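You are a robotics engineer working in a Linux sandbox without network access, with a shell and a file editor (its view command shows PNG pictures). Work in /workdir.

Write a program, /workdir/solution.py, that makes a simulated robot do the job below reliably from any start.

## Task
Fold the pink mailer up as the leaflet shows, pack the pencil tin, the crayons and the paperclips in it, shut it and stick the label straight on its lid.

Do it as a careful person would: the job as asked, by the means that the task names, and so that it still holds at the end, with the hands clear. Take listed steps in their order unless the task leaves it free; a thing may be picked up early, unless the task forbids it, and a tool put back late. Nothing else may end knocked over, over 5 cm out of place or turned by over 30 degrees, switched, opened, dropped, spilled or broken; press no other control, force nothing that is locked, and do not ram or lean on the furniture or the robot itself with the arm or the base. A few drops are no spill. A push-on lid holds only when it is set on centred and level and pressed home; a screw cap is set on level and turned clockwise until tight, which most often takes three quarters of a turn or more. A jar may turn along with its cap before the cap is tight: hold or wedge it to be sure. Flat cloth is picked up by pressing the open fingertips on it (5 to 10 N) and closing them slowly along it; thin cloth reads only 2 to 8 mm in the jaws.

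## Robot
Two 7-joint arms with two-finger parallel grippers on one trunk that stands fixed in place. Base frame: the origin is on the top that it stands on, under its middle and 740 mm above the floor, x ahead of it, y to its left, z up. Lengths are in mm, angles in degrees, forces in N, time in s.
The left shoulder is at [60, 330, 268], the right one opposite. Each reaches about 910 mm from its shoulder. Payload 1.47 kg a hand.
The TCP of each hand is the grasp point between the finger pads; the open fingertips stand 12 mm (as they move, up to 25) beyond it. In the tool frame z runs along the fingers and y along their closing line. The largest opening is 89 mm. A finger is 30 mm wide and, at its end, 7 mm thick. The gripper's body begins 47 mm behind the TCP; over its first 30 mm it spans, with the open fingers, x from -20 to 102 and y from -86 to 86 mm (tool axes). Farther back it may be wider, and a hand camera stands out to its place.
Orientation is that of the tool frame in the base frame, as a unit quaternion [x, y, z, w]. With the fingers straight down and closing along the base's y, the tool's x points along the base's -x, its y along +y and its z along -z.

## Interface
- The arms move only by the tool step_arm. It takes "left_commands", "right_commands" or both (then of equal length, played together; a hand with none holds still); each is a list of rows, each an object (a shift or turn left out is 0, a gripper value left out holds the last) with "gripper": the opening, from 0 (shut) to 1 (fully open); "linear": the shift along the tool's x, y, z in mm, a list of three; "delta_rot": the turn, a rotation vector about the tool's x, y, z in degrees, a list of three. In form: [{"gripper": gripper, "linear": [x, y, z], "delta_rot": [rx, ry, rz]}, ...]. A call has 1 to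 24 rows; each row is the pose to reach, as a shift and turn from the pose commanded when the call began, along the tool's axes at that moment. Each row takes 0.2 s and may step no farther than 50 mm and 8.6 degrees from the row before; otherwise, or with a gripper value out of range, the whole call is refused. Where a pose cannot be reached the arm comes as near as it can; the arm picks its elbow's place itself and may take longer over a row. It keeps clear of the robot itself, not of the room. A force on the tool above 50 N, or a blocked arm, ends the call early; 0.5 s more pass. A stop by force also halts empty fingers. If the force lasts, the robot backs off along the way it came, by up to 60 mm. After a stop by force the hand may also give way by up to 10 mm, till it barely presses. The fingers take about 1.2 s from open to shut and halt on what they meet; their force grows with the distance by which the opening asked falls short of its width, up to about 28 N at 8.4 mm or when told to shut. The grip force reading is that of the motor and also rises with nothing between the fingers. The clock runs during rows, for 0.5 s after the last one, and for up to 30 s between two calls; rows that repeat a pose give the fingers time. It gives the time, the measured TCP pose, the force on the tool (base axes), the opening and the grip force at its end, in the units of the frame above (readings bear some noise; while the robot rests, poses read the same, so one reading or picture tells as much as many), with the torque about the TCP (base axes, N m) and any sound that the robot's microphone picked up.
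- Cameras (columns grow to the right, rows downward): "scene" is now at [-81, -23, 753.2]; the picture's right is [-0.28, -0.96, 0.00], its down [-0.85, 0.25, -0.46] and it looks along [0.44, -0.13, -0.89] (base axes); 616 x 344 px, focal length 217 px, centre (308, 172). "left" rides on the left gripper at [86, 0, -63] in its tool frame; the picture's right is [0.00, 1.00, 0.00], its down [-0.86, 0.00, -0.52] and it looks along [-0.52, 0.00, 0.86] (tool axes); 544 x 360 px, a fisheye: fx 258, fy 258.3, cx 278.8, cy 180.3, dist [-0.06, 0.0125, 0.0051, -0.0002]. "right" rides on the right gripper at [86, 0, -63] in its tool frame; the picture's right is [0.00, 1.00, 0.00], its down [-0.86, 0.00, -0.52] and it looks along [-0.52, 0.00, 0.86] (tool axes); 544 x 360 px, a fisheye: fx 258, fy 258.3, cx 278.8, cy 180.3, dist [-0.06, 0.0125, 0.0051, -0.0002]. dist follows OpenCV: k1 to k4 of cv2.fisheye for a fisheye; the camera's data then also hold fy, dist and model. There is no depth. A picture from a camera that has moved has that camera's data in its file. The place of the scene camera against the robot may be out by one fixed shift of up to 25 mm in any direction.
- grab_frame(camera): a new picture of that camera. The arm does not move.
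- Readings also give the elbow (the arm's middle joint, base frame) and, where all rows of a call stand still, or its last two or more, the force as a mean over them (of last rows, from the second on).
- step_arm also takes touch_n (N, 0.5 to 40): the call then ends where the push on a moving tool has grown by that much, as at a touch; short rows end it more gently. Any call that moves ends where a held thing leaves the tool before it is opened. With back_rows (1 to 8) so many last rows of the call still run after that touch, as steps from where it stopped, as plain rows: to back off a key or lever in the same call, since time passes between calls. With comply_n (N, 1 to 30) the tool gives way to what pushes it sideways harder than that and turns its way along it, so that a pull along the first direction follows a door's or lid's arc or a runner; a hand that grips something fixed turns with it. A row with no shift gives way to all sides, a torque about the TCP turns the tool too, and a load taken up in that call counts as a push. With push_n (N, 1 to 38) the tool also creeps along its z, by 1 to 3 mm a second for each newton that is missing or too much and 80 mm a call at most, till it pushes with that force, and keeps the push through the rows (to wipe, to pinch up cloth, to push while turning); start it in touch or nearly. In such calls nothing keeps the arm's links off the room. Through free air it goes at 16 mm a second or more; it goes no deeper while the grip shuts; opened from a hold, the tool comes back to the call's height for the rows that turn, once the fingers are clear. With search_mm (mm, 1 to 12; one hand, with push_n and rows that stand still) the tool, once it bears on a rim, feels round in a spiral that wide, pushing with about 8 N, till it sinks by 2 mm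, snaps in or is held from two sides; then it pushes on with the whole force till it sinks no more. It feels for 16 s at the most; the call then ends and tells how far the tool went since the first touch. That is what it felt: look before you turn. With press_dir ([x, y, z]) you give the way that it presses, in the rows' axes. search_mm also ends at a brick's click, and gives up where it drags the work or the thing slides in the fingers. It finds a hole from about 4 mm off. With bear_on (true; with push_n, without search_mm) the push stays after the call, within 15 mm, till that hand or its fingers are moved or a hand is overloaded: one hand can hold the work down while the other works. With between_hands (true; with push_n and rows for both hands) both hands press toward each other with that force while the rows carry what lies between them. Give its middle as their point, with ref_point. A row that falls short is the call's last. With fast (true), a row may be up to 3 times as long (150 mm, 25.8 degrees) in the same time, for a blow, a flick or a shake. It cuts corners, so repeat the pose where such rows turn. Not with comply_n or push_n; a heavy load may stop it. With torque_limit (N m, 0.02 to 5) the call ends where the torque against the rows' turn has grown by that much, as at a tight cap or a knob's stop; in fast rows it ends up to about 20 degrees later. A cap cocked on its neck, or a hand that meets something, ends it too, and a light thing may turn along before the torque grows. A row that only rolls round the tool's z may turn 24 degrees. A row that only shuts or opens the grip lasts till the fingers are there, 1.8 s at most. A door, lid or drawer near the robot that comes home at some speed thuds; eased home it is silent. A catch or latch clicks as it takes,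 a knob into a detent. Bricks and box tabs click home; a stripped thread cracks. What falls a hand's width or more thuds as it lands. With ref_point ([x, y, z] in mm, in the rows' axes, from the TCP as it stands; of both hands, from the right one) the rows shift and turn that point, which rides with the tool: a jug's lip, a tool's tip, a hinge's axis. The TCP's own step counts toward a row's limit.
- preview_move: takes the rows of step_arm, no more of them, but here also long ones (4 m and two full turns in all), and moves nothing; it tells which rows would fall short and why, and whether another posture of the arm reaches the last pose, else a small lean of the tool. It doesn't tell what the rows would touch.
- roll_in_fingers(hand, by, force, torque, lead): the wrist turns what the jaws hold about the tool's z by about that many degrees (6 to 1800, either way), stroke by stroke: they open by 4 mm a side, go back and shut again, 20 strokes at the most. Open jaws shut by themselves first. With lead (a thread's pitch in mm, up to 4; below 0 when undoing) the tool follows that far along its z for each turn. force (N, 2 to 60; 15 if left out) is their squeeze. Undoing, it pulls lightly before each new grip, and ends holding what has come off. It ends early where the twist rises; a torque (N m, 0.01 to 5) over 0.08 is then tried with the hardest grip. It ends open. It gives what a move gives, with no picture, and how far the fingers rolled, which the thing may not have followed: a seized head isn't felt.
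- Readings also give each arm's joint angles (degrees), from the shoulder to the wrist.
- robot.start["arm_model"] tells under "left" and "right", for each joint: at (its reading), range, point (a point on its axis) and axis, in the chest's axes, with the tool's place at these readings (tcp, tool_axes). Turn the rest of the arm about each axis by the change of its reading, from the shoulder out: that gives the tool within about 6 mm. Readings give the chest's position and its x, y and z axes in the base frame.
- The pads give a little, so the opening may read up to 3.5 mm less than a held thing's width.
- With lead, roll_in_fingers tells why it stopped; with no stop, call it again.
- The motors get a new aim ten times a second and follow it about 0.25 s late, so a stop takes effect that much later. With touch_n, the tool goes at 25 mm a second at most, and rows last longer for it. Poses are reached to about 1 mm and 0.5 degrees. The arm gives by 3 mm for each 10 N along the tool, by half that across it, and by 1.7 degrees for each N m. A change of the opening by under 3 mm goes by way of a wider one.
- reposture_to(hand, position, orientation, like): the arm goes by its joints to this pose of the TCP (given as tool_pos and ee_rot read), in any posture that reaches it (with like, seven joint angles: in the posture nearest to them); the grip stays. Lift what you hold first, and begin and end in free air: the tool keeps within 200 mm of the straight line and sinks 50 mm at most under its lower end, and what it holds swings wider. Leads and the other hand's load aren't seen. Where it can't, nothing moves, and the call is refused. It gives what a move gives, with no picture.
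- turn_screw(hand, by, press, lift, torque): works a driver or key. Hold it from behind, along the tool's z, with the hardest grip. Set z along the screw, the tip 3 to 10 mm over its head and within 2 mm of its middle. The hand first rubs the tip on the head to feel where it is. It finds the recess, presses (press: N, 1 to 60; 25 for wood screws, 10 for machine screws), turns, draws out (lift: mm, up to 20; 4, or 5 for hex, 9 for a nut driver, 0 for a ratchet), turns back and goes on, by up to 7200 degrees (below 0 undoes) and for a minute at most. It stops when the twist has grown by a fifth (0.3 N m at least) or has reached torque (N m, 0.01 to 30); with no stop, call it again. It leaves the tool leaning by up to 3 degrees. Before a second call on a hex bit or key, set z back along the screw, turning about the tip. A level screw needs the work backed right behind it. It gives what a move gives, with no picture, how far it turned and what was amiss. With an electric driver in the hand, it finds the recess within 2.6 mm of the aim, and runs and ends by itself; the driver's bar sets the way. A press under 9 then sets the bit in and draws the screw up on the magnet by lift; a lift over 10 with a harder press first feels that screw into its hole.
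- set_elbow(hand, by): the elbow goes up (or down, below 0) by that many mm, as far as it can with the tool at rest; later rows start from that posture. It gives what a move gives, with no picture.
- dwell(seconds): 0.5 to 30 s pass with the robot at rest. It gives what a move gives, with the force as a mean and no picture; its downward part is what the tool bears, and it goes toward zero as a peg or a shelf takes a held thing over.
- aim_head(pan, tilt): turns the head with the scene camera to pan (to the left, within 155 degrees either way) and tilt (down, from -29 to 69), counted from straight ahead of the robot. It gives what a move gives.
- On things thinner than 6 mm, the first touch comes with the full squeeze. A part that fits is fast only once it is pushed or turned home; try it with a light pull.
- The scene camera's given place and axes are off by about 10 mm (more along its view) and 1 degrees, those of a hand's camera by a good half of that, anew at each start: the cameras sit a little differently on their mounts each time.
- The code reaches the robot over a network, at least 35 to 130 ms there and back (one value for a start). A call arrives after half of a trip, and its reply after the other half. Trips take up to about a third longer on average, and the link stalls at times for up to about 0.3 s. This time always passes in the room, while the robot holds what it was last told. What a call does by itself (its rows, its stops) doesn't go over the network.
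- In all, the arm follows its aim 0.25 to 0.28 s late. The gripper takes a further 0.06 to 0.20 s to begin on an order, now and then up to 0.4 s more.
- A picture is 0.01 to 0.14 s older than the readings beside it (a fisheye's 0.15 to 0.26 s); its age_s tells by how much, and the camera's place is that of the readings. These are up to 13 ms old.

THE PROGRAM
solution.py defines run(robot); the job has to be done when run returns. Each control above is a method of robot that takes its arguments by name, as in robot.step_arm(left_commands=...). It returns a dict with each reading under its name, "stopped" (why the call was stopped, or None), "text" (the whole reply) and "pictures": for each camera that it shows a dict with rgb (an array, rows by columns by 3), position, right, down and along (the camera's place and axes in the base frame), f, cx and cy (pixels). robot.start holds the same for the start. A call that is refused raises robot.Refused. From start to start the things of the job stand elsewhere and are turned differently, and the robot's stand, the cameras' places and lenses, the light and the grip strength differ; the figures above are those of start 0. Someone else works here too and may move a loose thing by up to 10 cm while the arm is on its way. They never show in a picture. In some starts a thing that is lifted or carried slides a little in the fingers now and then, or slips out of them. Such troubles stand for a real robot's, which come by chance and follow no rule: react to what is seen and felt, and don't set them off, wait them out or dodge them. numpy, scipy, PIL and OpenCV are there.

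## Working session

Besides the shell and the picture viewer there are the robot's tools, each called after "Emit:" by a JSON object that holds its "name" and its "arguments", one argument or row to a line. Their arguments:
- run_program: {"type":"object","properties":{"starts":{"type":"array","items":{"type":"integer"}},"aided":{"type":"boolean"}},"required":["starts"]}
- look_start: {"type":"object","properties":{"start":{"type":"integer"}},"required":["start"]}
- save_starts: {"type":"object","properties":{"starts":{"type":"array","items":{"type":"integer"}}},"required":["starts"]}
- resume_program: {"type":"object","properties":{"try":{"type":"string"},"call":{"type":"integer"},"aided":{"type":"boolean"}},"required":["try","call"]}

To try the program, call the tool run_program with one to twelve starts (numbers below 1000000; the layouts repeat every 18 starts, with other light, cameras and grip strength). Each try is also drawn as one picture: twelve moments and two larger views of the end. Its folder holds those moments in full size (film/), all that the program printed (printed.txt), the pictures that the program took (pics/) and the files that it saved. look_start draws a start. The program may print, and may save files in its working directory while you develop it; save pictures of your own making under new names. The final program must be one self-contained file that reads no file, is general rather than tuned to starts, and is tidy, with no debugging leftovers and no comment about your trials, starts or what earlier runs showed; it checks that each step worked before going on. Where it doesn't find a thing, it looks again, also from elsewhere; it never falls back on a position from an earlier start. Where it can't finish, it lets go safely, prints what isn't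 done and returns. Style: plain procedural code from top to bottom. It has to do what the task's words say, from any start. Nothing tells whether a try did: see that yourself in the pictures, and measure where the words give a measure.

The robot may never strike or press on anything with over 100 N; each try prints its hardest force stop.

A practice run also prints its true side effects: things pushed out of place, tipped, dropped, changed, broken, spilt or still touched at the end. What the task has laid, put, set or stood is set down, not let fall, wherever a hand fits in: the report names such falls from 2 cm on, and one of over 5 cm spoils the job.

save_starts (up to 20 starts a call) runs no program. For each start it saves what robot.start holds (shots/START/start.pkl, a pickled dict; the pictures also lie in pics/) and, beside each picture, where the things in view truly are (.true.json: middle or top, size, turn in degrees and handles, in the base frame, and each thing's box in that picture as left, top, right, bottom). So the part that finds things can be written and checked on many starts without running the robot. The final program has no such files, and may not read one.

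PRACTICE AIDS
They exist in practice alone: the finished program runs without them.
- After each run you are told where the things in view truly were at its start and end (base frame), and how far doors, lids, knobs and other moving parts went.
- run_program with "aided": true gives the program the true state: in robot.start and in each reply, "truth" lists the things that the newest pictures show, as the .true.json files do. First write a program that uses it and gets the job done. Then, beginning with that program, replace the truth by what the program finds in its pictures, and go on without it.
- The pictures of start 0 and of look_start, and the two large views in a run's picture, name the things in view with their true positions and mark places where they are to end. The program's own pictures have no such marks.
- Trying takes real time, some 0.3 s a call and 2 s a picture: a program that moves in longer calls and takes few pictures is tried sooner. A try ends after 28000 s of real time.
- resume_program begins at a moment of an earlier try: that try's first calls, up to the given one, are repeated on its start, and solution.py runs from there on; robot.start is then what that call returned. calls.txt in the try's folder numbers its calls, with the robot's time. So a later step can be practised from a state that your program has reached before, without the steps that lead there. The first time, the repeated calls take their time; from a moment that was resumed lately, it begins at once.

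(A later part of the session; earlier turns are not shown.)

View /workdir/runs/003_start15/pics/000_right.png

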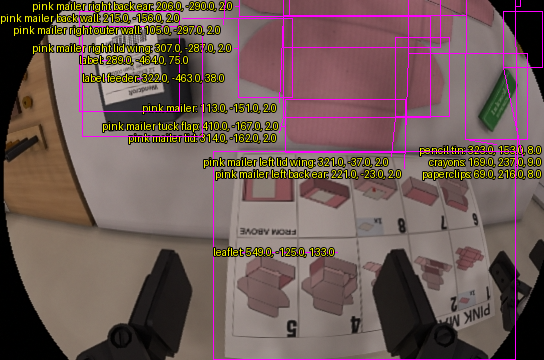

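```bash
cd /workdir; cat > solution.py <<'E'
import numpy as np, cv2
def run(robot):
    print([m for m in dir(robot) if not m.startswith('_')])
    for t in robot.start['truth']: print(t)
    from scipy.spatial.transform import Rotation as R
    # look at the leaflet with the left hand camera
    r=robot.reposture_to(hand='right',position=[270,-464,150],orientation=[0,1,0,0])
    r=robot.grab_frame(camera='right')
    r=robot.reposture_to(hand='right',position=[250,-560,330],orientation=[0,1,0,0])
    q=(R.from_euler('y',-30,degrees=True)*R.from_quat([0,1,0,0])).as_quat()
    for p in ([470,10,230],[470,-125,230],[470,-250,230],[420,-250,110],[420,-125,110],[420,10,110]):
        try:
            r=robot.reposture_to(hand='left',position=p,orientation=list(q))
        except robot.Refused as e: print(e)
        r=robot.grab_frame(camera='left')
    print(r.keys(), r['text'])
    r=robot.step_arm(left_commands=[{'linear':[0,0,-10]}])
    print(r.keys(), r['text'], r['pictures'].keys())
    r=robot.preview_move(left_commands=[{'linear':[0,0,-10]},{'linear':[0,0,-500]}])
    print(r)
E
```

```text
(no output)
```

Emit:
{"name": "run_program", "arguments": {
  "starts": [15],
  "aided": true
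}}

```text
start 15: the program ran to its end; ended at 13 s after 17 calls; force stops 0; side effects: none; picture: runs/004_start15/film.png
truly, at the start (base frame, mm): pink mailer middle [113.0, -151.0, 2.0], turned -93.0 degrees; pencil tin middle [323.0, 153.0, 8.0], turned 153.0 degrees; pink mailer inside top [117.0, -151.0, 3.0], turned -93.0 degrees; crayons middle [169.0, 237.0, 9.0], turned -62.0 degrees; paperclips middle [69.0, 216.0, 8.0], turned 121.0 degrees; label middle [289.0, -464.0, 75.0], turned -87.0 degrees; leaflet middle [549.0, -125.0, 133.0], turned -91.0 degrees; pink mailer left lid wing middle [321.0, -37.0, 2.0], turned to 0.0 degrees (shut 90.0, open 0.0); pink mailer right lid wing middle [307.0, -287.0, 2.0], turned to 0.0 degrees (shut 90.0, open 0.0); pink mailer tuck flap middle [410.0, -167.0, 2.0], turned to -0.0 degrees (shut 90.0, open 0.0); pink mailer lid middle [314.0, -162.0, 2.0], turned to -0.0 degrees (shut 90.0, open 0.0); label feeder middle [322.0, -463.0, 38.0], turned -87.0 degrees; pink mailer right back ear middle [206.0, -290.0, 2.0], turned to 0.0 degrees (shut 90.0, open 0.0); pink mailer left back ear middle [221.0, -23.0, 2.0], turned to 0.0 degrees (shut 90.0, open 0.0); pink mailer back wall middle [215.0, -156.0, 2.0], turned to -0.0 degrees (shut 90.0, open 0.0); pink mailer right outer wall middle [105.0, -297.0, 2.0], turned to -0.0 degrees (shut 90.0, open 0.0)
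truly, at the end (base frame, mm): pink mailer middle [113.0, -151.0, 2.0], turned -93.0 degrees; pencil tin middle [323.0, 153.0, 8.0], turned 153.0 degrees; pink mailer inside top [117.0, -151.0, 3.0], turned -93.0 degrees; crayons middle [169.0, 237.0, 9.0], turned -62.0 degrees; paperclips middle [69.0, 216.0, 8.0], turned 121.0 degrees; label middle [289.0, -464.0, 75.0], turned -87.0 degrees; pink mailer left lid wing middle [321.0, -37.0, 2.0], turned to 0.0 degrees (shut 90.0, open 0.0); leaflet middle [549.0, -125.0, 133.0], turned -91.0 degrees; pink mailer tuck flap middle [410.0, -167.0, 2.0], turned to -0.0 degrees (shut 90.0, open 0.0); pink mailer left back ear middle [221.0, -23.0, 2.0], turned to 0.0 degrees (shut 90.0, open 0.0); pink mailer lid middle [314.0, -162.0, 2.0], turned to -0.0 degrees (shut 90.0, open 0.0); pink mailer back wall middle [215.0, -156.0, 2.0], turned to -0.0 degrees (shut 90.0, open 0.0); pink mailer left wall top middle [124.0, 36.0, 2.0], turned to 0.0 degrees (shut 90.0, open 0.0); pink mailer left outer wall middle [121.0, -5.0, 2.0], turned to -0.0 degrees (shut 90.0, open 0.0); label feeder middle [322.0, -463.0, 38.0], turned -87.0 degrees; pink mailer left inner wall middle [126.0, 76.0, 2.0], turned to 0.0 degrees (shut 90.0, open 0.0)
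truly, parts that move: pink mailer left lid wing turns from 90 (shut) to 0 (open) degrees: 0 at the start, 0 to 0 on the way, 0 at the end; pink mailer right lid wing turns from 90 (shut) to 0 (open) degrees: 0 at the start, 0 to 0 on the way, 0 at the end; pink mailer tuck flap turns from 90 (shut) to 0 (open) degrees: -0 at the start, -0 to -0 on the way, -0 at the end; pink mailer lid turns from 90 (shut) to 0 (open) degrees: -0 at the start, -0 to -0 on the way, -0 at the end; pink mailer right back ear turns from 90 (shut) to 0 (open) degrees: 0 at the start, 0 to 0 on the way, 0 at the end; pink mailer left back ear turns from 90 (shut) to 0 (open) degrees: 0 at the start, 0 to 0 on the way, 0 at the end; pink mailer back wall turns from 90 (shut) to 0 (open) degrees: -0 at the start, -0 to -0 on the way, -0 at the end; pink mailer right outer wall turns from 90 (shut) to 0 (open) degrees: -0 at the start, -0 to -0 on the way, -0 at the end
centre': [323.0, 153.0, 8.0], 'size': [125.0, 50.0, 16.0], 'yaw': 153.0, 'tilt': 0, 'foot_top_z': [0.0, 16.0]}, {'name': 'pink mailer inside', 'top': [117.0, -151.0, 3.0], 'size': [172.0, 101.0], 'yaw': -93.0}, {'name': 'crayons', 'centre': [169.0, 237.0, 9.0], 'size': [95.0, 48.0, 17.0], 'yaw': -62.0, 'tilt': 0, 'foot_top_z': [0.0, 17.0]}, {'name': 'paperclips', 'centre': [69.0, 216.0, 8.0], 'size': [75.0, 48.0, 16.0], 'yaw': 121.0, 'tilt': 0, 'foot_top_z': [0.0, 16.0]}, {'name': 'label', 'centre': [289.0, -464.0, 75.0], 'size': [100.0, 100.0, 0.0], 'yaw': -87.0, 'tilt': 0, 'foot_top_z': [74.0, 76.0]}, {'name': 'pink mailer left lid wing', 'centre': [321.0, -37.0, 2.0], 'handles': [[336.0, -8.0, 2.0]], 'moves': 'turns', 'axis': [1.0, -0.06, 0.0], 'pivot': [318.0, -65.0, 2.0], 'now': 0.0, 'shut_open': [90.0, 0.0]}, {'name': 'leaflet',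 'centre': [549.0, -125.0, 133.0], 'size': [420.0, 193.0, 265.0], 'yaw': -91.0, 'tilt': 0, 'foot_top_z': [0.0, 265.0]}, {'name': 'pink mailer tuck flap', 'centre': [410.0, -167.0, 2.0], 'handles': [[436.0, -169.0, 2.0]], 'moves': 'turns', 'axis': [-0.06, -1.0, 0.0], 'pivot': [376.0, -166.0, 2.0], 'now': -0.0, 'shut_open': [90.0, 0.0]}, {'name': 'pink mailer left back ear', 'centre': [221.0, -23.0, 2.0], 'handles': [[218.0, 0.0, 2.0]], 'moves': 'turns', 'axis': [1.0, -0.06, 0.0], 'pivot': [221.0, -52.0, 2.0], 'now': 0.0, 'shut_open': [90.0, 0.0]}, {'name': 'pink mailer lid', 'centre': [314.0, -162.0, 2.0], 'moves': 'turns', 'axis': [-0.06, -1.0, 0.0], 'pivot': [252.0, -159.0, 2.0], 'now': -0.0, 'shut_open': [90.0, 0.0]}, {'name': 'pink mailer back wall', 'centre': [215.0, -156.0, 2.0], 'moves': 'turns', 'axis': [-0.06, -1.0, 0.0], 'pivot': [177.0, -154.0, 2.0], 'now': -0.0, 'shut_open': [90.0, 0.0]}, {'name': 'pink mailer left wall top', 'centre': [124.0, 36.0, 2.0], 'moves': 'turns', 'axis': [1.0, -0.06, 0.0], 'pivot': [123.0, 32.0, 2.0], 'now': 0.0, 'shut_open': [90.0, 0.0]}, {'name': 'pink mailer left outer wall', 'centre': [121.0, -5.0, 2.0], 'moves': 'turns', 'axis': [1.0, -0.06, 0.0], 'pivot': [119.0, -43.0, 2.0], 'now': -0.0, 'shut_open': [90.0, 0.0]}, {'name': 'label feeder', 'centre': [322.0, -463.0, 38.0], 'size': [120.0, 118.0, 75.0], 'yaw': -87.0, 'tilt': 0, 'foot_top_z': [0.0, 75.0]}, {'name': 'pink mailer left inner wall', 'centre': [126.0, 76.0, 2.0], 'handles': [[127.0, 105.0, 2.0]], 'moves': 'turns', 'axis': [1.0, -0.06, 0.0], 'pivot': [124.0, 39.0, 2.0], 'now': 0.0, 'shut_open': [90.0, 0.0]}], 'pictures': {}}
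```

```bash
cd /workdir/runs/004_start15; ls . pics film; cat calls.txt | cut -c1-200; cut -c1-600 printed.txt | grep -v "^{'name"; python3 -c "
import cv2,glob,numpy as np
fs=sorted(glob.glob('pics/*left.png'))
print(fs)
ims=[cv2.resize(cv2.imread(f)[::-1,::-1],None,fx=1.2,fy=1.2) for f in fs[1:7]]
cv2.imwrite('/workdir/pics/a.png',np.vstack([np.hstack(ims[:3]),np.hstack(ims[3:][::-1])]))
"
```

```text
.:
calls.txt
film
film.png
pics
printed.txt
solution.py

film:
00_0s.png
01_0s.png
02_7s.png
03_7s.png
04_7s.png
05_7s.png
06_13s.png
07_13s.png
08_13s.png
09_13s.png
10_13s.png
11_13s.png

pics:
000_left.json
000_left.png
000_right.json
000_right.png
000_scene.json
000_scene.png
002_right.json
002_right.png
006_left.json
006_left.png
008_left.json
008_left.png
010_left.json
010_left.png
012_left.json
012_left.png
014_left.json
014_left.png
016_left.json
016_left.png
1 1.6 s reposture_to
2 1.7 s grab_frame
3 7.1 s reposture_to
4 8.5 s reposture_to
5 8.6 s grab_frame
6 9.8 s reposture_to
7 9.9 s grab_frame
8 10.0 s grab_frame
9 10.2 s grab_frame
10 10.3 s grab_frame
11 11.7 s reposture_to
12 11.8 s grab_frame
13 12.6 s step_arm
14 12.7 s preview_move
['Refused', 'start']
it found no way there; nothing moved
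it found no way there; nothing moved
it found no way there; nothing moved
dict_keys(['stopped', 'text', 'taken', 'truth', 'pictures']) taken
dict_keys(['stopped', 'text', 'time', 'left_tool_pos', 'left_ee_rot', 'left_contact_force', 'left_wrist_torque', 'left_width', 'left_grip_force', 'left_joint angles', 'left_elbow', 'right_tool_pos', 'right_ee_rot', 'right_contact_force', 'right_wrist_torque', 'right_width', 'right_grip_force', 'right_joint angles', 'right_elbow', "left joints allow a turn about the tool's z of", 'chest position', 'chest axes', 'head pan, tilt', 'truth', 'pictures']) time: 12.6
left_tool_pos: [414.3, 10.1, 117.8]
left_ee_rot: [0.001, 0.965, 0.001, 0.26]
left_contact_force: [0.0, -0.8, -0.9]
left_wrist_torque: [-0.02, 0.0, 0.01]
left_width: 88.9
left_grip_force: 0.0
left_joint angles: [47.5, 3.1, -1.4, 139.2, -55.0, 26.2, -86.1]
left_elbow: [105.7, 280.1, 557.9]
right_tool_pos: [250.5, -559.9, 330.1]
right_ee_rot: [-0.001, 1.0, -0.001, -0.001]
right_contact_force: [-1.0, 0.1, -0.3]
right_wrist_torque: [-0.01, 0.02, 0.01]
right_width: 88.8
right_grip_force: 0.1
right_joint angles: [-140.3, -72.3, 42.7, 126.3, 44.2, 112.5, 75.8]
right_elbow: [291.4, -186.3, 393.3]
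left joints allow a turn about the tool's z of: [90.0, -260.0]
chest position: [-0.1, 0.0, 268.1]
chest axes: [[1.0, 0.0, 0.0], [0.0, 1.0, 0.0], [0.0, 0.0, 1.0]]
head pan, tilt: [-20.2, 68.3] dict_keys([])
{'stopped': None, 'text': 'every row is in reach', 'every row is in reach': '', 'truth': [{'name': 'pink mailer', 'centre': [113.0, -151.0, 2.0], 'size': [216.0, 128.0, 3.0], 'yaw': -93.0, 'tilt': 0, 'foot_top_z': [0.0, 3.0]}, {'name': 'pencil tin', 'centre': [323.0, 153.0, 8.0], 'size': [125.0, 50.0, 16.0], 'yaw': 153.0, 'tilt': 0, 'foot_top_z': [0.0, 16.0]}, {'name': 'pink mailer inside', 'top': [117.0, -151.0, 3.0], 'size': [172.0, 101.0], 'yaw': -93.0}, {'name': 'crayons', 'centre': [169.0, 237.0, 9.0], 'size': [95.0, 48.0, 17.0], 'yaw': -62.0, 'tilt': 0, 'foot_top_z': [0.0, 17.0]}, {'name
['pics/000_left.png', 'pics/006_left.png', 'pics/008_left.png', 'pics/010_left.png', 'pics/012_left.png', 'pics/014_left.png', 'pics/016_left.png']
```

View /workdir/pics/a.png

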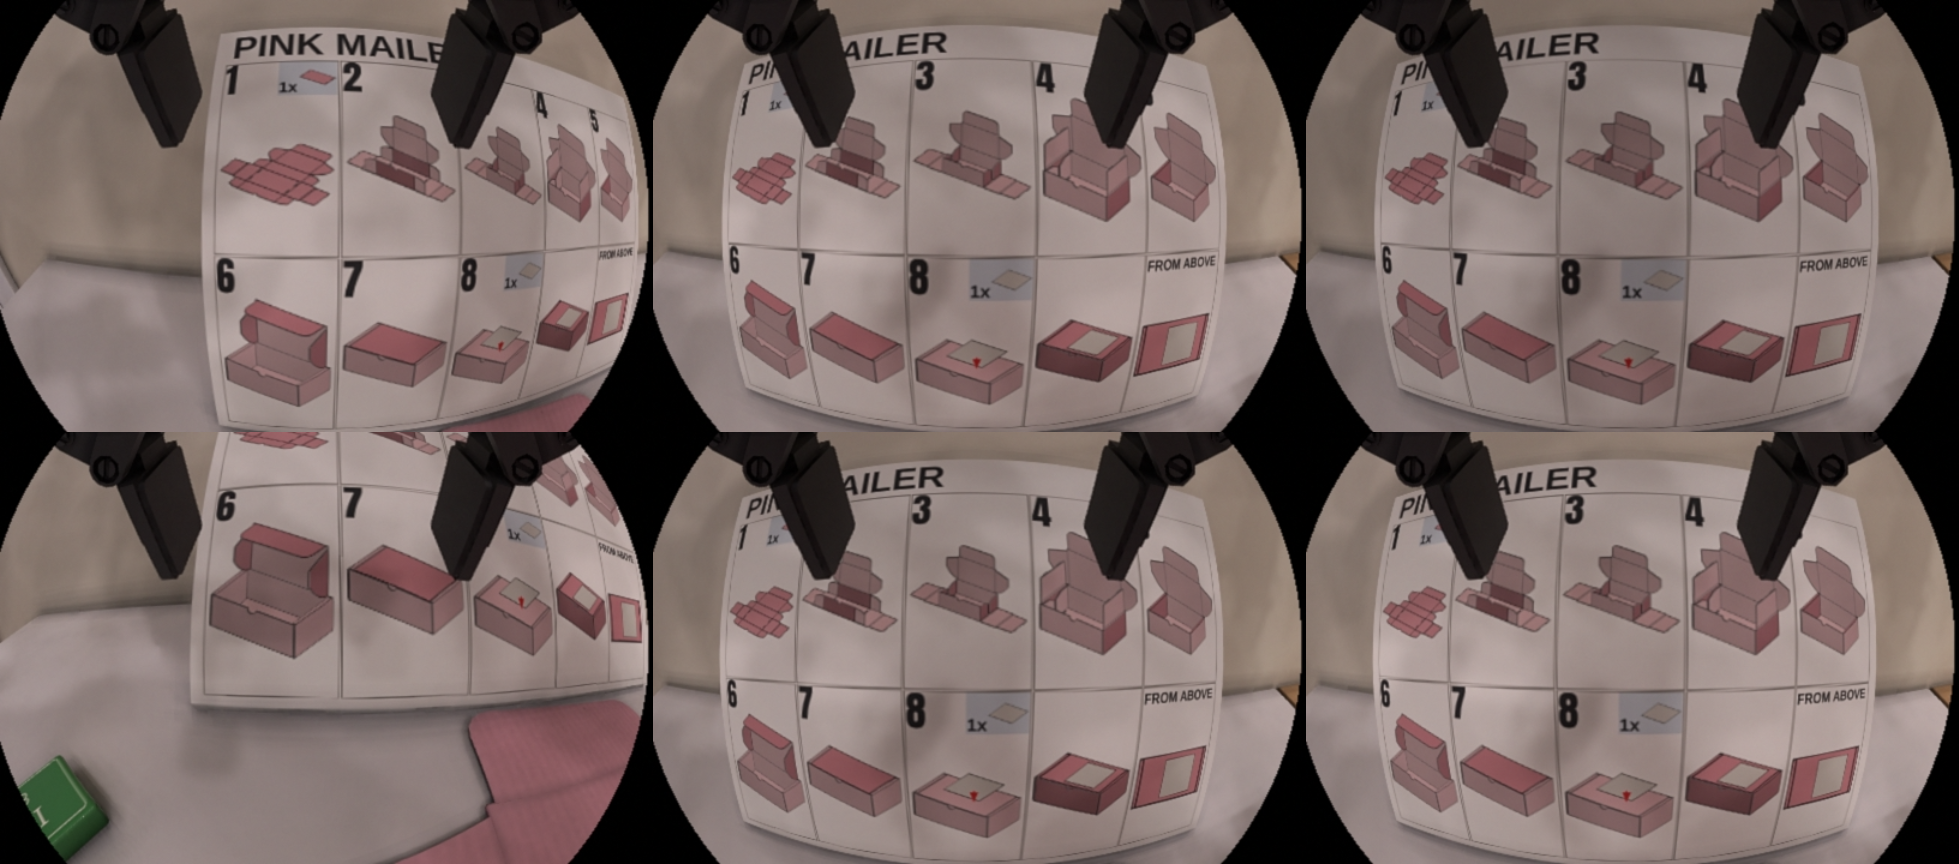

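View /workdir/runs/004_start15/film.png

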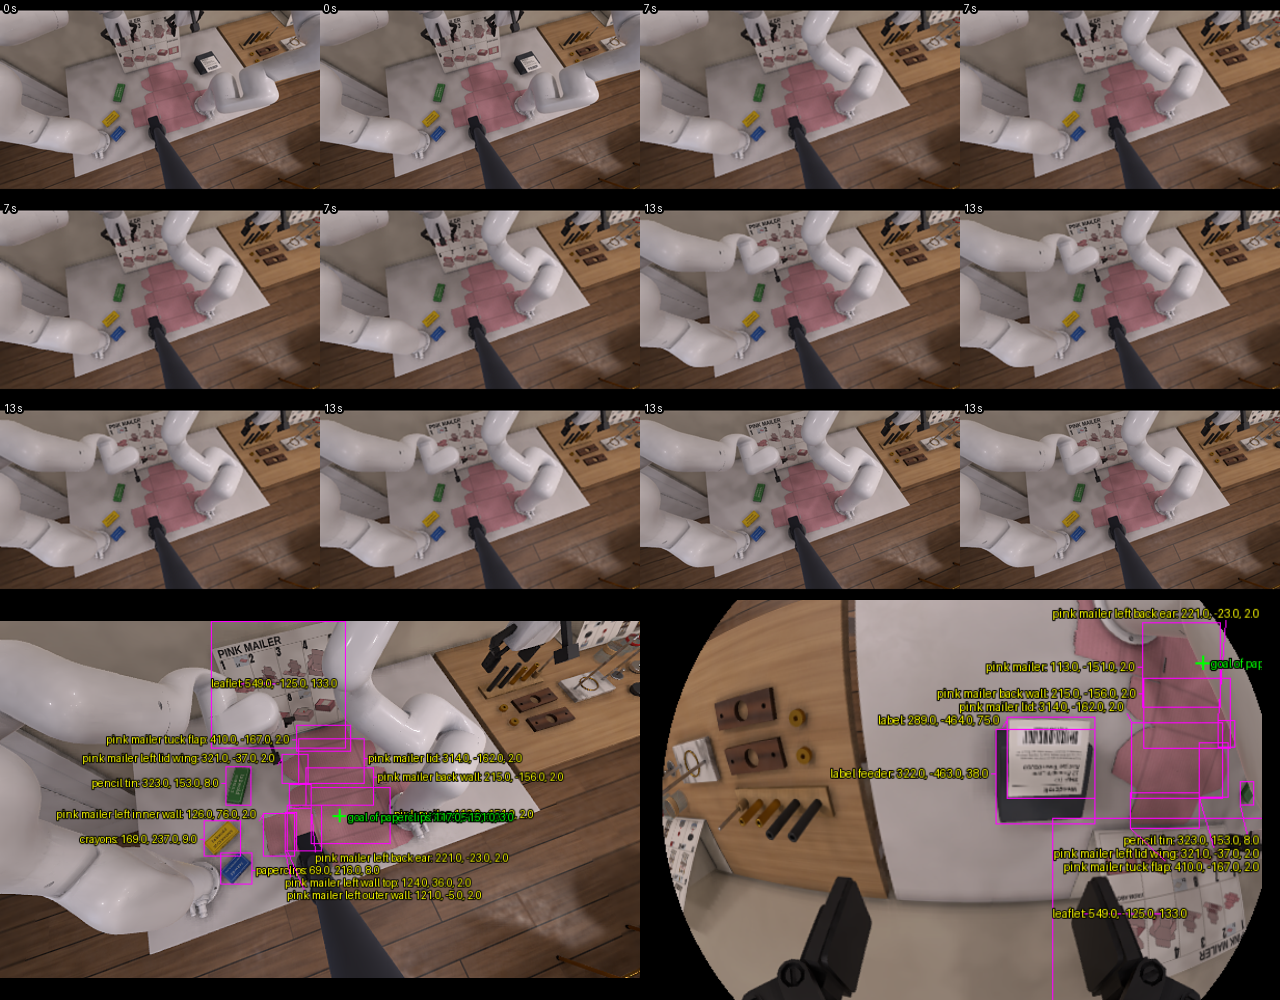

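```bash
cd /workdir; python3 -c "
import pkgutil,sys
print([m.name for m in pkgutil.iter_modules() if 'site-packages' in str(m.module_finder.path)])
import cv2,numpy,scipy; print(cv2.__version__,numpy.__version__,scipy.__version__)"; which gcc g++ cc
mkdir -p dev; cat > dev/lib0.py <<'E'
import numpy as np, cv2, pickle, time
from scipy.spatial.transform import Rotation as Rot
S={}
HANDS=('left','right')
def unit(v):
    v=np.asarray(v,float); return v/np.linalg.norm(v)
def rot(axis,deg):
    return Rot.from_rotvec(unit(axis)*np.radians(deg)).as_matrix()
def tool(z,x):
    z=unit(z); x=unit(np.asarray(x,float)-z*np.dot(x,z)); return np.column_stack([x,np.cross(z,x),z])
def down(az):
    return tool([0,0,-1],[np.cos(np.radians(az)),np.sin(np.radians(az)),0])
def rodr(a,t):
    K=np.array([[0,-a[2],a[1]],[a[2],0,-a[0]],[-a[1],a[0],0]]); return np.eye(3)+np.sin(t)*K+(1-np.cos(t))*K@K
def fk(hand,q):
    m=S['model'][hand]; R=np.eye(3); t=np.array([0,0,268.]); P=[];A=[]
    for i in range(7):
        p=np.array(m['point'][i]); a=unit(m['axis'][i])
        P.append(R@p+t); A.append(R@a)
        Ri=rodr(a,np.radians(q[i]-m['at'][i])); t=t+R@(p-Ri@p); R=R@Ri
    return R@np.array(m['tcp'])+t, R@np.array(m['tool_axes']).T, np.array(P), np.array(A)
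def ik(hand,p,R,q0=None,iters=80):
    m=S['model'][hand]; lim=np.array(m['range']); sg=1 if hand=='right' else -1
    if q0 is None:
        w=np.array(p)-R[:,2]*247-np.array(m['point'][0]); az=np.degrees(np.arctan2(w[1],w[0]))
        q0=np.array([sg*az,-10,0,60,0,70,0.]); 
        R0=fk(hand,q0)[1]; Rs=Rot.align_vectors([R[:,2]],[R0[:,2]])[0].as_matrix()@R0
        a=np.degrees(np.arctan2(R[:,0]@Rs[:,1],R[:,0]@Rs[:,0])); q0[6]=sg*a
    q=np.array(q0,float)
    for it in range(iters):
        t,Rc,P,A=fk(hand,q)
        e=np.r_[(np.array(p)-t)/300,Rot.from_matrix(R@Rc.T).as_rotvec()]
        J=np.vstack([np.cross(A,t-P).T/300,A.T]); Ji=J.T@np.linalg.inv(J@J.T+1e-3*np.eye(6))
        g=np.zeros(7); g[2]=-np.radians(q[2])*0.3*(it<iters-15)
        dq=np.degrees(Ji@e+(np.eye(7)-Ji@J)@g); dq*=min(1,15/max(1e-9,abs(dq).max()))
        q=np.clip(q+dq,lim[:,0]+2,lim[:,1]-2)
    return q,np.linalg.norm(e)*300
def note(r):
    if 'left_tool_pos' in r: S['r']=r
    for t in r.get('truth',[]): S['T'][t['name'].replace('pink mailer ','')]=dict(t,t=S['r']['time'])
    S['log'].append({k:v for k,v in r.items() if k not in('pictures','arm_model')})
    return r
def pose(h):
    r=S['r']; return np.array(r[h+'_tool_pos']),Rot.from_quat(r[h+'_ee_rot']).as_matrix()
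def force(h): return np.array(S['r'][h+'_contact_force'])
def init(robot):
    S.update(robot=robot,T={},log=[],model=robot.start.get('arm_model',MODEL)); note(robot.start)
    S['cmd']={h:pose(h) for h in HANDS}
def rep(h,p,R):
    q,e=ik(h,p,R)
    try: r=note(S['robot'].reposture_to(hand=h,position=[float(x) for x in p],orientation=Rot.from_matrix(R).as_quat().tolist(),like=q.tolist()))
    except S['robot'].Refused as ex: print('REFUSED',h,p,ex,q.round(),e); return
    S['cmd'][h]=pose(h) if r['stopped'] else (np.array(p,float),R)
    if r['stopped']: print('STOP rep',r['stopped'])
def move(paths,mm=30,deg=7,**kw):
    """paths: hand -> list of (p,R,grip); equal lengths"""
    hs=list(paths); n=len(paths[hs[0]]); seq={h:[] for h in hs}; last={h:S['cmd'][h] for h in hs}
    for i in range(n):
        tg={}
        for h in hs:
            w=paths[h][i]; tg[h]=(last[h][0] if w[0] is None else np.array(w[0],float), last[h][1] if len(w)<2 or w[1] is None else w[1], w[2] if len(w)>2 else None)
        rv={h:Rot.from_matrix(last[h][1].T@tg[h][1]).as_rotvec() for h in hs}
        k=max(1,max(int(np.ceil(max(np.linalg.norm(tg[h][0]-last[h][0])/mm,np.degrees(np.linalg.norm(rv[h]))/deg))) for h in hs))
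        for h in hs:
            for j in range(1,k+1): seq[h].append((last[h][0]+(tg[h][0]-last[h][0])*j/k,last[h][1]@Rot.from_rotvec(rv[h]*j/k).as_matrix(),tg[h][2]))
            last[h]=tg[h][:2]
    for a in range(0,len(seq[hs[0]]),24):
        args={}
        for h in hs:
            p0,R0=S['cmd'][h]; rows=[]
            for p,R,g in seq[h][a:a+24]:
                row={'linear':(R0.T@(p-p0)).tolist(),'delta_rot':np.degrees(Rot.from_matrix(R0.T@R).as_rotvec()).tolist()}
                if g is not None: row['gripper']=float(np.clip(g/89,0,1))
                rows.append(row)
            args[h+'_commands']=rows
        r=note(S['robot'].step_arm(**args,**kw))
        for h in hs:
            p,R,_=seq[h][a:a+24][-1]; pm,Rm=pose(h); er=np.linalg.norm(pm-p); ea=np.degrees(Rot.from_matrix(R.T@Rm).magnitude())
            if r['stopped'] or 'push_n' in kw or er>3+0.35*np.linalg.norm(force(h)) or ea>3:
                if not r['stopped'] and 'push_n' not in kw: print('SHORT',h,round(er,1),round(ea,1),r[h+'_joint angles'])
                f=Rm.T@force(h); S['cmd'][h]=(pm-Rm@(f*[.15,.15,.3]),Rm)
            else: S['cmd'][h]=(p,R)
        ex={k:v for k,v in r.items() if not k.startswith(('left_','right_','chest','head','left joints','right joints')) and k not in('text','time','truth','pictures','stopped')}
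        if ex: print('  EXTRA',ex)
        if r['stopped']: print('  STOP',r['stopped']); break
    return r
def go(h,*wps,**kw): return move({h:list(wps)},**kw)
def snap(c,name=None):
    r=note(S['robot'].grab_frame(camera=c)); p=r['pictures'][c]
    if name:
        pickle.dump((p,S['r'] if 'pictures' not in S['r'] else {k:v for k,v in S['r'].items() if k!='pictures'},r.get('truth')),open(name+'.pkl','wb')); cv2.imwrite(name+'.png',p['rgb'][:,:,::-1])
    return p
def save(): pickle.dump(S['log'],open('log.pkl','wb'))
def camlook(h,c,target,xdir):
    """tool pose for camera at c looking at target; xdir = rough tool x"""
    C=tool(np.array(target,float)-c,xdir); R=C@rot([0,1,0],31.15)
    return np.array(c,float)-R@np.array([86,0,-63.]),R
E
python3 -c "
import pickle
print('MODEL=',pickle.load(open('shots/0/start.pkl','rb'))['arm_model'])" >> dev/lib0.py
cat > dev/e1.py <<'E'
def run(robot):
    init(robot)
    rep('right',[330,-420,250],down(-90))
    for i,(c,t) in enumerate([([274,-97,400],[274,-97,0]),([110,-97,330],[90,-97,0]),([274,40,220],[274,40,0]),([130,-150,220],[90,-160,0])]):
        go('left',camlook('left',c,t,[1,0,0]),mm=45,deg=8); snap('left',f'top{i}')
    go('left',([300,100,250],down(0)))
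    go('left',camlook('left',[266,286,250],[266,286,0],[1,0,0])); snap('left','label0')
    go('left',([350,286,250],down(0)))
    go('left',camlook('left',[400,130,150],[280,280,50],[1,-1,0])); snap('left','label1')
    go('left',([400,200,250],down(0)))
    go('left',camlook('left',[330,200,300],[-30,0,130],[1,0,-1])); snap('left','pole')
    go('left',camlook('left',[330,80,190],[330,-200,150],[0,0,1])[0:1]+(down(-90),))
    go('left',camlook('left',[330,80,190],[330,-200,170],[0,0,1]))
    for az in (0,-90):
        for g in (89,50,0):
            go('right',([330,-170,130],down(az),g),(None,None,g),(None,None,g)); note(robot.dwell(seconds=0.5)); snap('left',f'grip{az}_{g}')
    print(S['r']['text'])
    for k,v in S['T'].items(): print(k,v)
    save()
E
cat dev/lib0.py dev/e1.py > solution.py
```

```text
['OpenGL', 'PIL', 'absl', 'etils', 'fsspec', 'glfw', 'importlib_resources', 'mujoco', 'numpy', 'scipy', 'typing_extensions', 'zipp']
4.12.0 2.3.5 1.16.1
which: no gcc in (/usr/local/sbin:/usr/local/bin:/usr/sbin:/usr/bin:/sbin:/bin)
which: no g++ in (/usr/local/sbin:/usr/local/bin:/usr/sbin:/usr/bin:/sbin:/bin)
which: no cc in (/usr/local/sbin:/usr/local/bin:/usr/sbin:/usr/bin:/sbin:/bin)
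```

Emit:
{"name": "run_program", "arguments": {
  "starts": [0],
  "aided": true
}}

```text
start 0: the program ran to its end; ended at 56 s after 38 calls; force stops 0; side effects: none; picture: runs/005_start0/film.png
truly, at the start (base frame, mm): pink mailer middle [274.0, -97.0, 2.0], turned 91.0 degrees; pencil tin middle [30.0, -553.0, 8.0], turned -59.0 degrees; pink mailer inside top [270.0, -97.0, 3.0], turned 91.0 degrees; crayons middle [338.0, -481.0, 9.0], turned -88.0 degrees; paperclips middle [189.0, -430.0, 8.0], turned 61.0 degrees; label middle [266.0, 286.0, 75.0], turned 62.0 degrees; pink mailer front wall middle [376.0, -94.0, 2.0], turned to 0.0 degrees (shut 90.0, open 0.0); pink mailer right front ear middle [371.0, 39.0, 2.0], turned to -0.0 degrees (shut 90.0, open 0.0); pink mailer right outer wall middle [271.0, 49.0, 2.0], turned to -0.0 degrees (shut 90.0, open 0.0); pink mailer left front ear middle [378.0, -228.0, 2.0], turned to -0.0 degrees (shut 90.0, open 0.0); pink mailer right wall top middle [270.0, 90.0, 2.0], turned to 0.0 degrees (shut 90.0, open 0.0); pink mailer right inner wall middle [269.0, 130.0, 2.0], turned to 0.0 degrees (shut 90.0, open 0.0); pink mailer left outer wall middle [278.0, -243.0, 2.0], turned to -0.0 degrees (shut 90.0, open 0.0); pink mailer back wall middle [173.0, -100.0, 2.0], turned to -0.0 degrees (shut 90.0, open 0.0); pink mailer right back ear middle [171.0, 34.0, 2.0], turned to 0.0 degrees (shut 90.0, open 0.0); pink mailer left wall top middle [279.0, -284.0, 2.0], turned to 0.0 degrees (shut 90.0, open 0.0)
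truly, at the end (base frame, mm): pink mailer middle [274.0, -97.0, 2.0], turned 91.0 degrees; pencil tin middle [30.0, -553.0, 8.0], turned -59.0 degrees; pink mailer inside top [270.0, -97.0, 3.0], turned 91.0 degrees; crayons middle [338.0, -481.0, 9.0], turned -88.0 degrees; paperclips middle [189.0, -430.0, 8.0], turned 61.0 degrees; label middle [264.0, 286.0, 75.0], turned 61.0 degrees; pink mailer left front ear middle [378.0, -228.0, 2.0], turned to -0.0 degrees (shut 90.0, open 0.0); pink mailer front wall middle [376.0, -94.0, 2.0], turned to 0.0 degrees (shut 90.0, open 0.0); pink mailer left outer wall middle [278.0, -243.0, 2.0], turned to -0.0 degrees (shut 90.0, open 0.0); pink mailer right front ear middle [371.0, 39.0, 2.0], turned to -0.0 degrees (shut 90.0, open 0.0); pink mailer left wall top middle [279.0, -284.0, 2.0], turned to 0.0 degrees (shut 90.0, open 0.0); pink mailer right outer wall middle [271.0, 49.0, 2.0], turned to -0.0 degrees (shut 90.0, open 0.0); pink mailer right wall top middle [270.0, 90.0, 2.0], turned to 0.0 degrees (shut 90.0, open 0.0); pink mailer left inner wall middle [280.0, -324.0, 2.0], turned to 0.0 degrees (shut 90.0, open 0.0); pink mailer left back ear middle [178.0, -233.0, 2.0], turned to 0.0 degrees (shut 90.0, open 0.0); pink mailer back wall middle [173.0, -100.0, 2.0], turned to -0.0 degrees (shut 90.0, open 0.0)
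truly, parts that move: pink mailer front wall turns from 90 (shut) to 0 (open) degrees: 0 at the start, 0 to 0 on the way, 0 at the end; pink mailer right front ear turns from 90 (shut) to 0 (open) degrees: -0 at the start, -0 to -0 on the way, -0 at the end; pink mailer right outer wall turns from 90 (shut) to 0 (open) degrees: -0 at the start, -0 to -0 on the way, -0 at the end; pink mailer left front ear turns from 90 (shut) to 0 (open) degrees: -0 at the start, -0 to -0 on the way, -0 at the end; pink mailer right wall top turns from 90 (shut) to 0 (open) degrees: 0 at the start, 0 to 0 on the way, 0 at the end; pink mailer right inner wall turns from 90 (shut) to 0 (open) degrees: 0 at the start, 0 to 0 on the way, 0 at the end; pink mailer left outer wall turns from 90 (shut) to 0 (open) degrees: -0 at the start, -0 to -0 on the way, -0 at the end; pink mailer back wall turns from 90 (shut) to 0 (open) degrees: -0 at the start, -0 to -0 on the way, -0 at the end
, 2.0], 'moves': 'turns', 'axis': [-1.0, -0.03, 0.0], 'pivot': [277.0, -205.0, 2.0], 'now': -0.0, 'shut_open': [90.0, 0.0], 't': 55.7}
back wall {'name': 'pink mailer back wall', 'centre': [173.0, -100.0, 2.0], 'moves': 'turns', 'axis': [-0.03, 1.0, 0.0], 'pivot': [210.0, -99.0, 2.0], 'now': -0.0, 'shut_open': [90.0, 0.0], 't': 55.7}
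right back ear {'name': 'pink mailer right back ear', 'centre': [171.0, 34.0, 2.0], 'handles': [[174.0, 57.0, 2.0]], 'moves': 'turns', 'axis': [1.0, 0.03, 0.0], 'pivot': [170.0, 5.0, 2.0], 'now': 0.0, 'shut_open': [90.0, 0.0], 't': 34.6}
left wall top {'name': 'pink mailer left wall top', 'centre': [279.0, -284.0, 2.0], 'moves': 'turns', 'axis': [-1.0, -0.03, 0.0], 'pivot': [279.0, -280.0, 2.0], 'now': 0.0, 'shut_open': [90.0, 0.0], 't': 55.7}
left inner wall {'name': 'pink mailer left inner wall', 'centre': [280.0, -324.0, 2.0], 'handles': [[281.0, -353.0, 2.0]], 'moves': 'turns', 'axis': [-1.0, -0.03, 0.0], 'pivot': [279.0, -287.0, 2.0], 'now': 0.0, 'shut_open': [90.0, 0.0], 't': 55.7}
left back ear {'name': 'pink mailer left back ear', 'centre': [178.0, -233.0, 2.0], 'handles': [[182.0, -256.0, 2.0]], 'moves': 'turns', 'axis': [-1.0, -0.03, 0.0], 'pivot': [175.0, -204.0, 2.0], 'now': 0.0, 'shut_open': [90.0, 0.0], 't': 55.7}
lid {'name': 'pink mailer lid', 'centre': [73.0, -102.0, 2.0], 'moves': 'turns', 'axis': [-0.03, 1.0, 0.0], 'pivot': [135.0, -101.0, 2.0], 'now': -0.0, 'shut_open': [90.0, 0.0], 't': 12.5}
right lid wing {'name': 'pink mailer right lid wing', 'centre': [70.0, 23.0, 2.0], 'handles': [[56.0, 52.0, 2.0]], 'moves': 'turns', 'axis': [1.0, 0.03, 0.0], 'pivot': [72.0, -5.0, 2.0], 'now': 0.0, 'shut_open': [90.0, 0.0], 't': 12.5}
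tuck flap {'name': 'pink mailer tuck flap', 'centre': [-23.0, -105.0, 2.0], 'handles': [[-49.0, -105.0, 2.0]], 'moves': 'turns', 'axis': [-0.03, 1.0, 0.0], 'pivot': [11.0, -104.0, 2.0], 'now': -0.0, 'shut_open': [90.0, 0.0], 't': 12.5}
left lid wing {'name': 'pink mailer left lid wing', 'centre': [76.0, -227.0, 2.0], 'handles': [[64.0, -257.0, 2.0]], 'moves': 'turns', 'axis': [-1.0, -0.03, 0.0], 'pivot': [77.0, -199.0, 2.0], 'now': 0.0, 'shut_open': [90.0, 0.0], 't': 12.5}
leaflet {'name': 'leaflet', 'centre': [-199.0, -130.0, 133.0], 'size': [420.0, 193.0, 265.0], 'yaw': 90.0, 'tilt': 0, 'foot_top_z': [0.0, 265.0], 't': 12.5}
label feeder {'name': 'label feeder', 'centre': [237.0, 301.0, 38.0], 'size': [120.0, 118.0, 75.0], 'yaw': 62.0, 'tilt': 0, 'foot_top_z': [0.0, 75.0], 't': 26.8}
```

```bash
cd /workdir/runs/005_start0; ls; grep -v "{'name" printed.txt | cut -c1-300; cat > /workdir/dev/mont.py <<'E'
import sys,cv2,numpy as np
# mont.py cols scale files...
cols=int(sys.argv[1]); sc=float(sys.argv[2]); ims=[]
for f in sys.argv[3:]:
    im=cv2.imread(f); im=cv2.resize(im,None,fx=sc,fy=sc,interpolation=cv2.INTER_AREA if sc<1 else cv2.INTER_CUBIC)
    cv2.putText(im,f[-34:-4],(3,12),0,0.4,(0,255,255),1); ims.append(im)
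H=max(i.shape[0] for i in ims); W=max(i.shape[1] for i in ims)
out=np.zeros((H*((len(ims)+cols-1)//cols),W*cols,3),np.uint8)
for k,i in enumerate(ims): out[k//cols*H:k//cols*H+i.shape[0],k%cols*W:k%cols*W+i.shape[1]]=i
cv2.imwrite('/workdir/pics/a.png',out)
E
python3 /workdir/dev/mont.py 3 1 top0.png top1.png top2.png label0.png label1.png pole.png grip*.png; python3 -c "import mujoco; print(mujoco.__version__)"
```

```text
calls.txt
film
film.png
grip-90_0.pkl
grip-90_0.png
grip-90_50.pkl
grip-90_50.png
grip-90_89.pkl
grip-90_89.png
grip0_0.pkl
grip0_0.png
grip0_50.pkl
grip0_50.png
grip0_89.pkl
grip0_89.png
label0.pkl
label0.png
label1.pkl
label1.png
log.pkl
pics
pole.pkl
pole.png
printed.txt
solution.py
top0.pkl
top0.png
top1.pkl
top1.png
top2.pkl
top2.png
top3.pkl
top3.png
SHORT left 47.9 1.0 [18.1, -26.8, 70.6, 125.0, -3.9, 63.0, 88.5]
  EXTRA {'left hand out of reach, approached as far as the arm can': "row 4 (row 4: the arm would meet the robot's body; short by 12.0 mm and 0.0 degrees)"}
SHORT left 40.4 5.8 [92.2, -115.7, -30.2, 181.1, -57.8, 113.2, 81.4]
  EXTRA {'left hand out of reach, approached as far as the arm can': 'row 7 (row 7: joint 2, 4 at its end (1 is at the shoulder); short by 12.0 mm and 2.0 degrees)'}
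  EXTRA {'the left forearm leant on something, up to 32 N': '', 'stops so far': 1, 'stopped in row 14 (left hand)': 'the arm was blocked (forearm on something outside); the commanded pose is now the measured one'}
  STOP stopped in row 14 (left hand): the arm was blocked (forearm on something outside); the commanded pose is now the measured one
  EXTRA {'stops so far': 1}
  EXTRA {'stops so far': 1}
  EXTRA {'stops so far': 1}
  EXTRA {'stops so far': 1}
  EXTRA {'stops so far': 1}
  EXTRA {'stops so far': 1}
time: 55.7
left_tool_pos: [343.5, -14.8, 156.8]
left_ee_rot: [-0.536, 0.542, -0.468, -0.448]
left_contact_force: [-0.2, -0.6, -0.3]
left_mean force: [-0.04, -0.03, 0.17]
left_wrist_torque: [-0.02, 0.0, 0.0]
left_width: 88.6
left_grip_force: 0.0
left_joint angles: [112.5, -101.5, -117.1, 149.7, -91.6, 7.1, -29.4]
left_elbow: [208.5, 575.8, 185.3]
right_tool_pos: [329.7, -170.3, 130.5]
right_ee_rot: [0.709, -0.705, 0.001, -0.002]
right_contact_force: [-0.5, -0.8, -0.3]
right_mean force: [0.2, 0.08, 0.19]
right_wrist_torque: [0.0, -0.03, 0.03]
right_width: 0.0
right_grip_force: 20.6
right_joint angles: [2.3, -25.5, 29.2, 156.1, 16.6, 47.6, 107.5]
right_elbow: [-25.9, -308.5, 553.2]
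chest position: [0.2, 0.0, 268.0]
chest axes: [[1.0, 0.0, 0.0], [0.0, 1.0, 0.0], [0.0, 0.0, 1.0]]
head pan, tilt: [-16.2, 62.4]
stops so far: 1
3.10.0
```

View /workdir/pics/a.png

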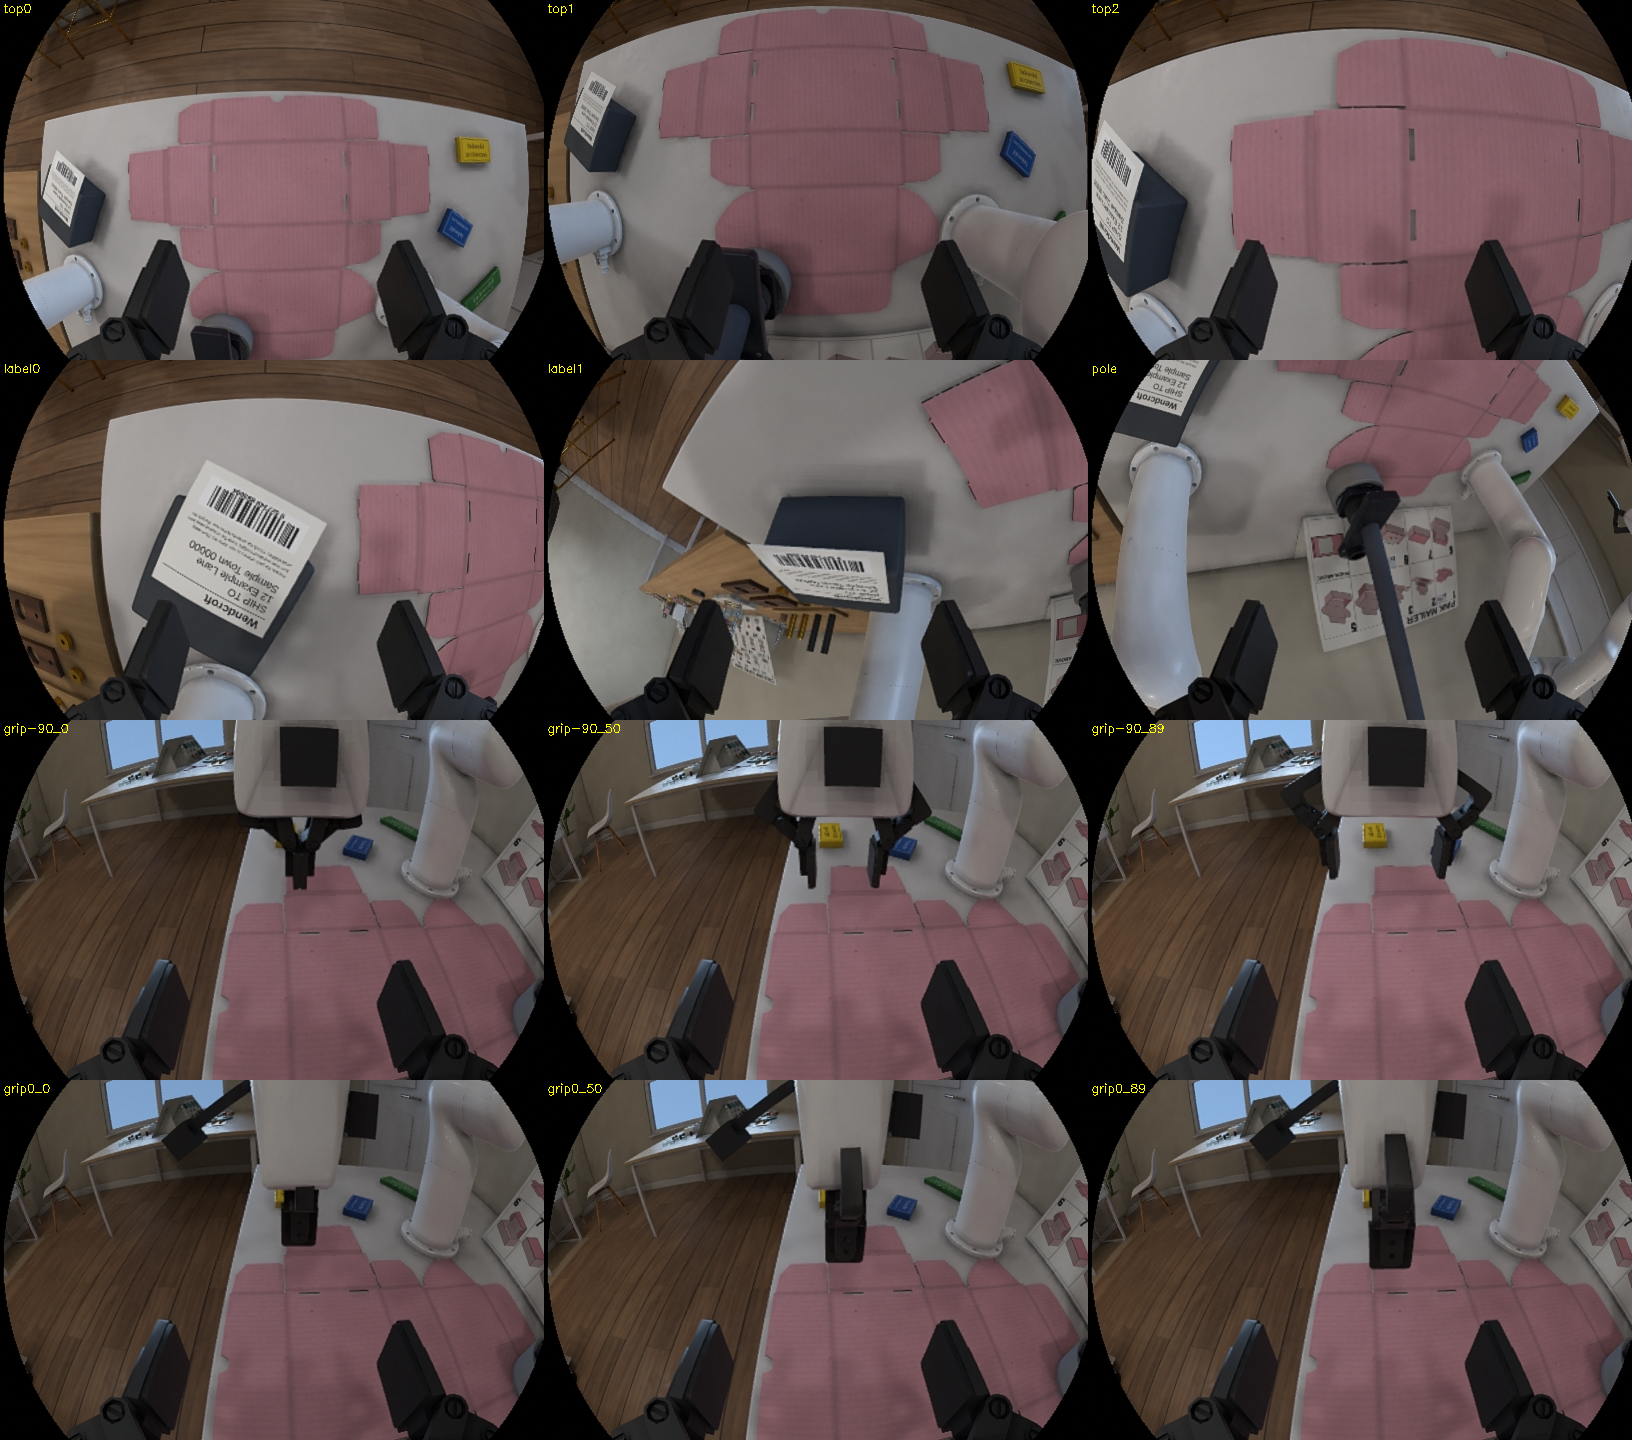

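```bash
cd /workdir; cat > dev/cam.py <<'E'
import numpy as np,cv2,pickle
def project(p,X):
    X=np.asarray(X,float); d=X-p['position']; x=d@p['right']; y=d@p['down']; z=d@p['along']
    if 'dist' in p:
        r=np.hypot(x,y)+1e-9; t=np.arctan2(r,z); k=p['dist']; td=t*(1+k[0]*t**2+k[1]*t**4+k[2]*t**6+k[3]*t**8)
        return np.stack([p['f']*td*x/r+p['cx'],p['fy']*td*y/r+p['cy']],-1)
    z=np.maximum(z,1e-3)
    return np.stack([p['f']*x/z+p['cx'],p['f']*y/z+p['cy']],-1)
def rect(p,o,ex,ey,xr,yr,s,grid=0):
    xs=np.arange(xr[0],xr[1],1/s); ys=np.arange(yr[0],yr[1],1/s)
    X=np.array(o,float)+xs[None,:,None]*np.array(ex,float)+ys[:,None,None]*np.array(ey,float)
    uv=project(p,X).astype(np.float32); im=cv2.remap(np.ascontiguousarray(p['rgb'][:,:,::-1]),uv[...,0],uv[...,1],cv2.INTER_CUBIC)
    if grid:
        im=np.clip(255*(im/255.)**0.7*1.1,0,255).astype(np.uint8); ov=im.copy()
        for x in range(int(np.ceil(xr[0]/grid))*grid,xr[1],grid):
            c=int((x-xr[0])*s); cv2.line(ov,(c,0),(c,9999),(255,255,0),1); cv2.putText(im,str(x),(c+1,10),0,0.35,(0,255,255)); cv2.putText(ov,str(x),(c+1,10),0,0.35,(0,255,255))
        for y in range(int(np.ceil(yr[0]/grid))*grid,yr[1],grid):
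            c=int((y-yr[0])*s); cv2.line(ov,(0,c),(9999,c),(255,255,0),1); cv2.putText(im,str(y),(0,c-1),0,0.35,(0,255,255)); cv2.putText(ov,str(y),(0,c-1),0,0.35,(0,255,255))
        im=cv2.addWeighted(im,0.75,ov,0.25,0)
    return im
E
python3 -c "
import sys; sys.path.insert(0,'dev')
from cam import *
a=np.radians(91.5); eu=np.array([np.cos(a),np.sin(a),0]); ev=np.array([-np.sin(a),np.cos(a),0])
L=lambda n: pickle.load(open(f'runs/005_start0/{n}.pkl','rb'))
i1=rect(L('top2')[0],[274,-97,3],eu,ev,(-20,290),(-160,170),2.6,20)
i2=rect(L('top3')[0],[274,-97,3],-eu,ev,(-20,290),(20,350),2.6,20)
cv2.imwrite('pics/a.png',np.hstack([i1,i2]))
ims=[]
for n,ax in (('grip-90_0',1),('grip-90_50',1),('grip-90_89',1),('grip0_0',0)):
    p,r,_=L(n)
    from scipy.spatial.transform import Rotation as Rot
    R=Rot.from_quat(r['right_ee_rot']).as_matrix()
    ims.append(rect(p,np.array(r['right_tool_pos'])+[0,8,0],R[:,ax],R[:,2],(-90,110 if ax==0 else 90),(-130,40),2.6,20))
cv2.imwrite('pics/b.png',np.hstack(ims))
"
```

```text
(no output)
```

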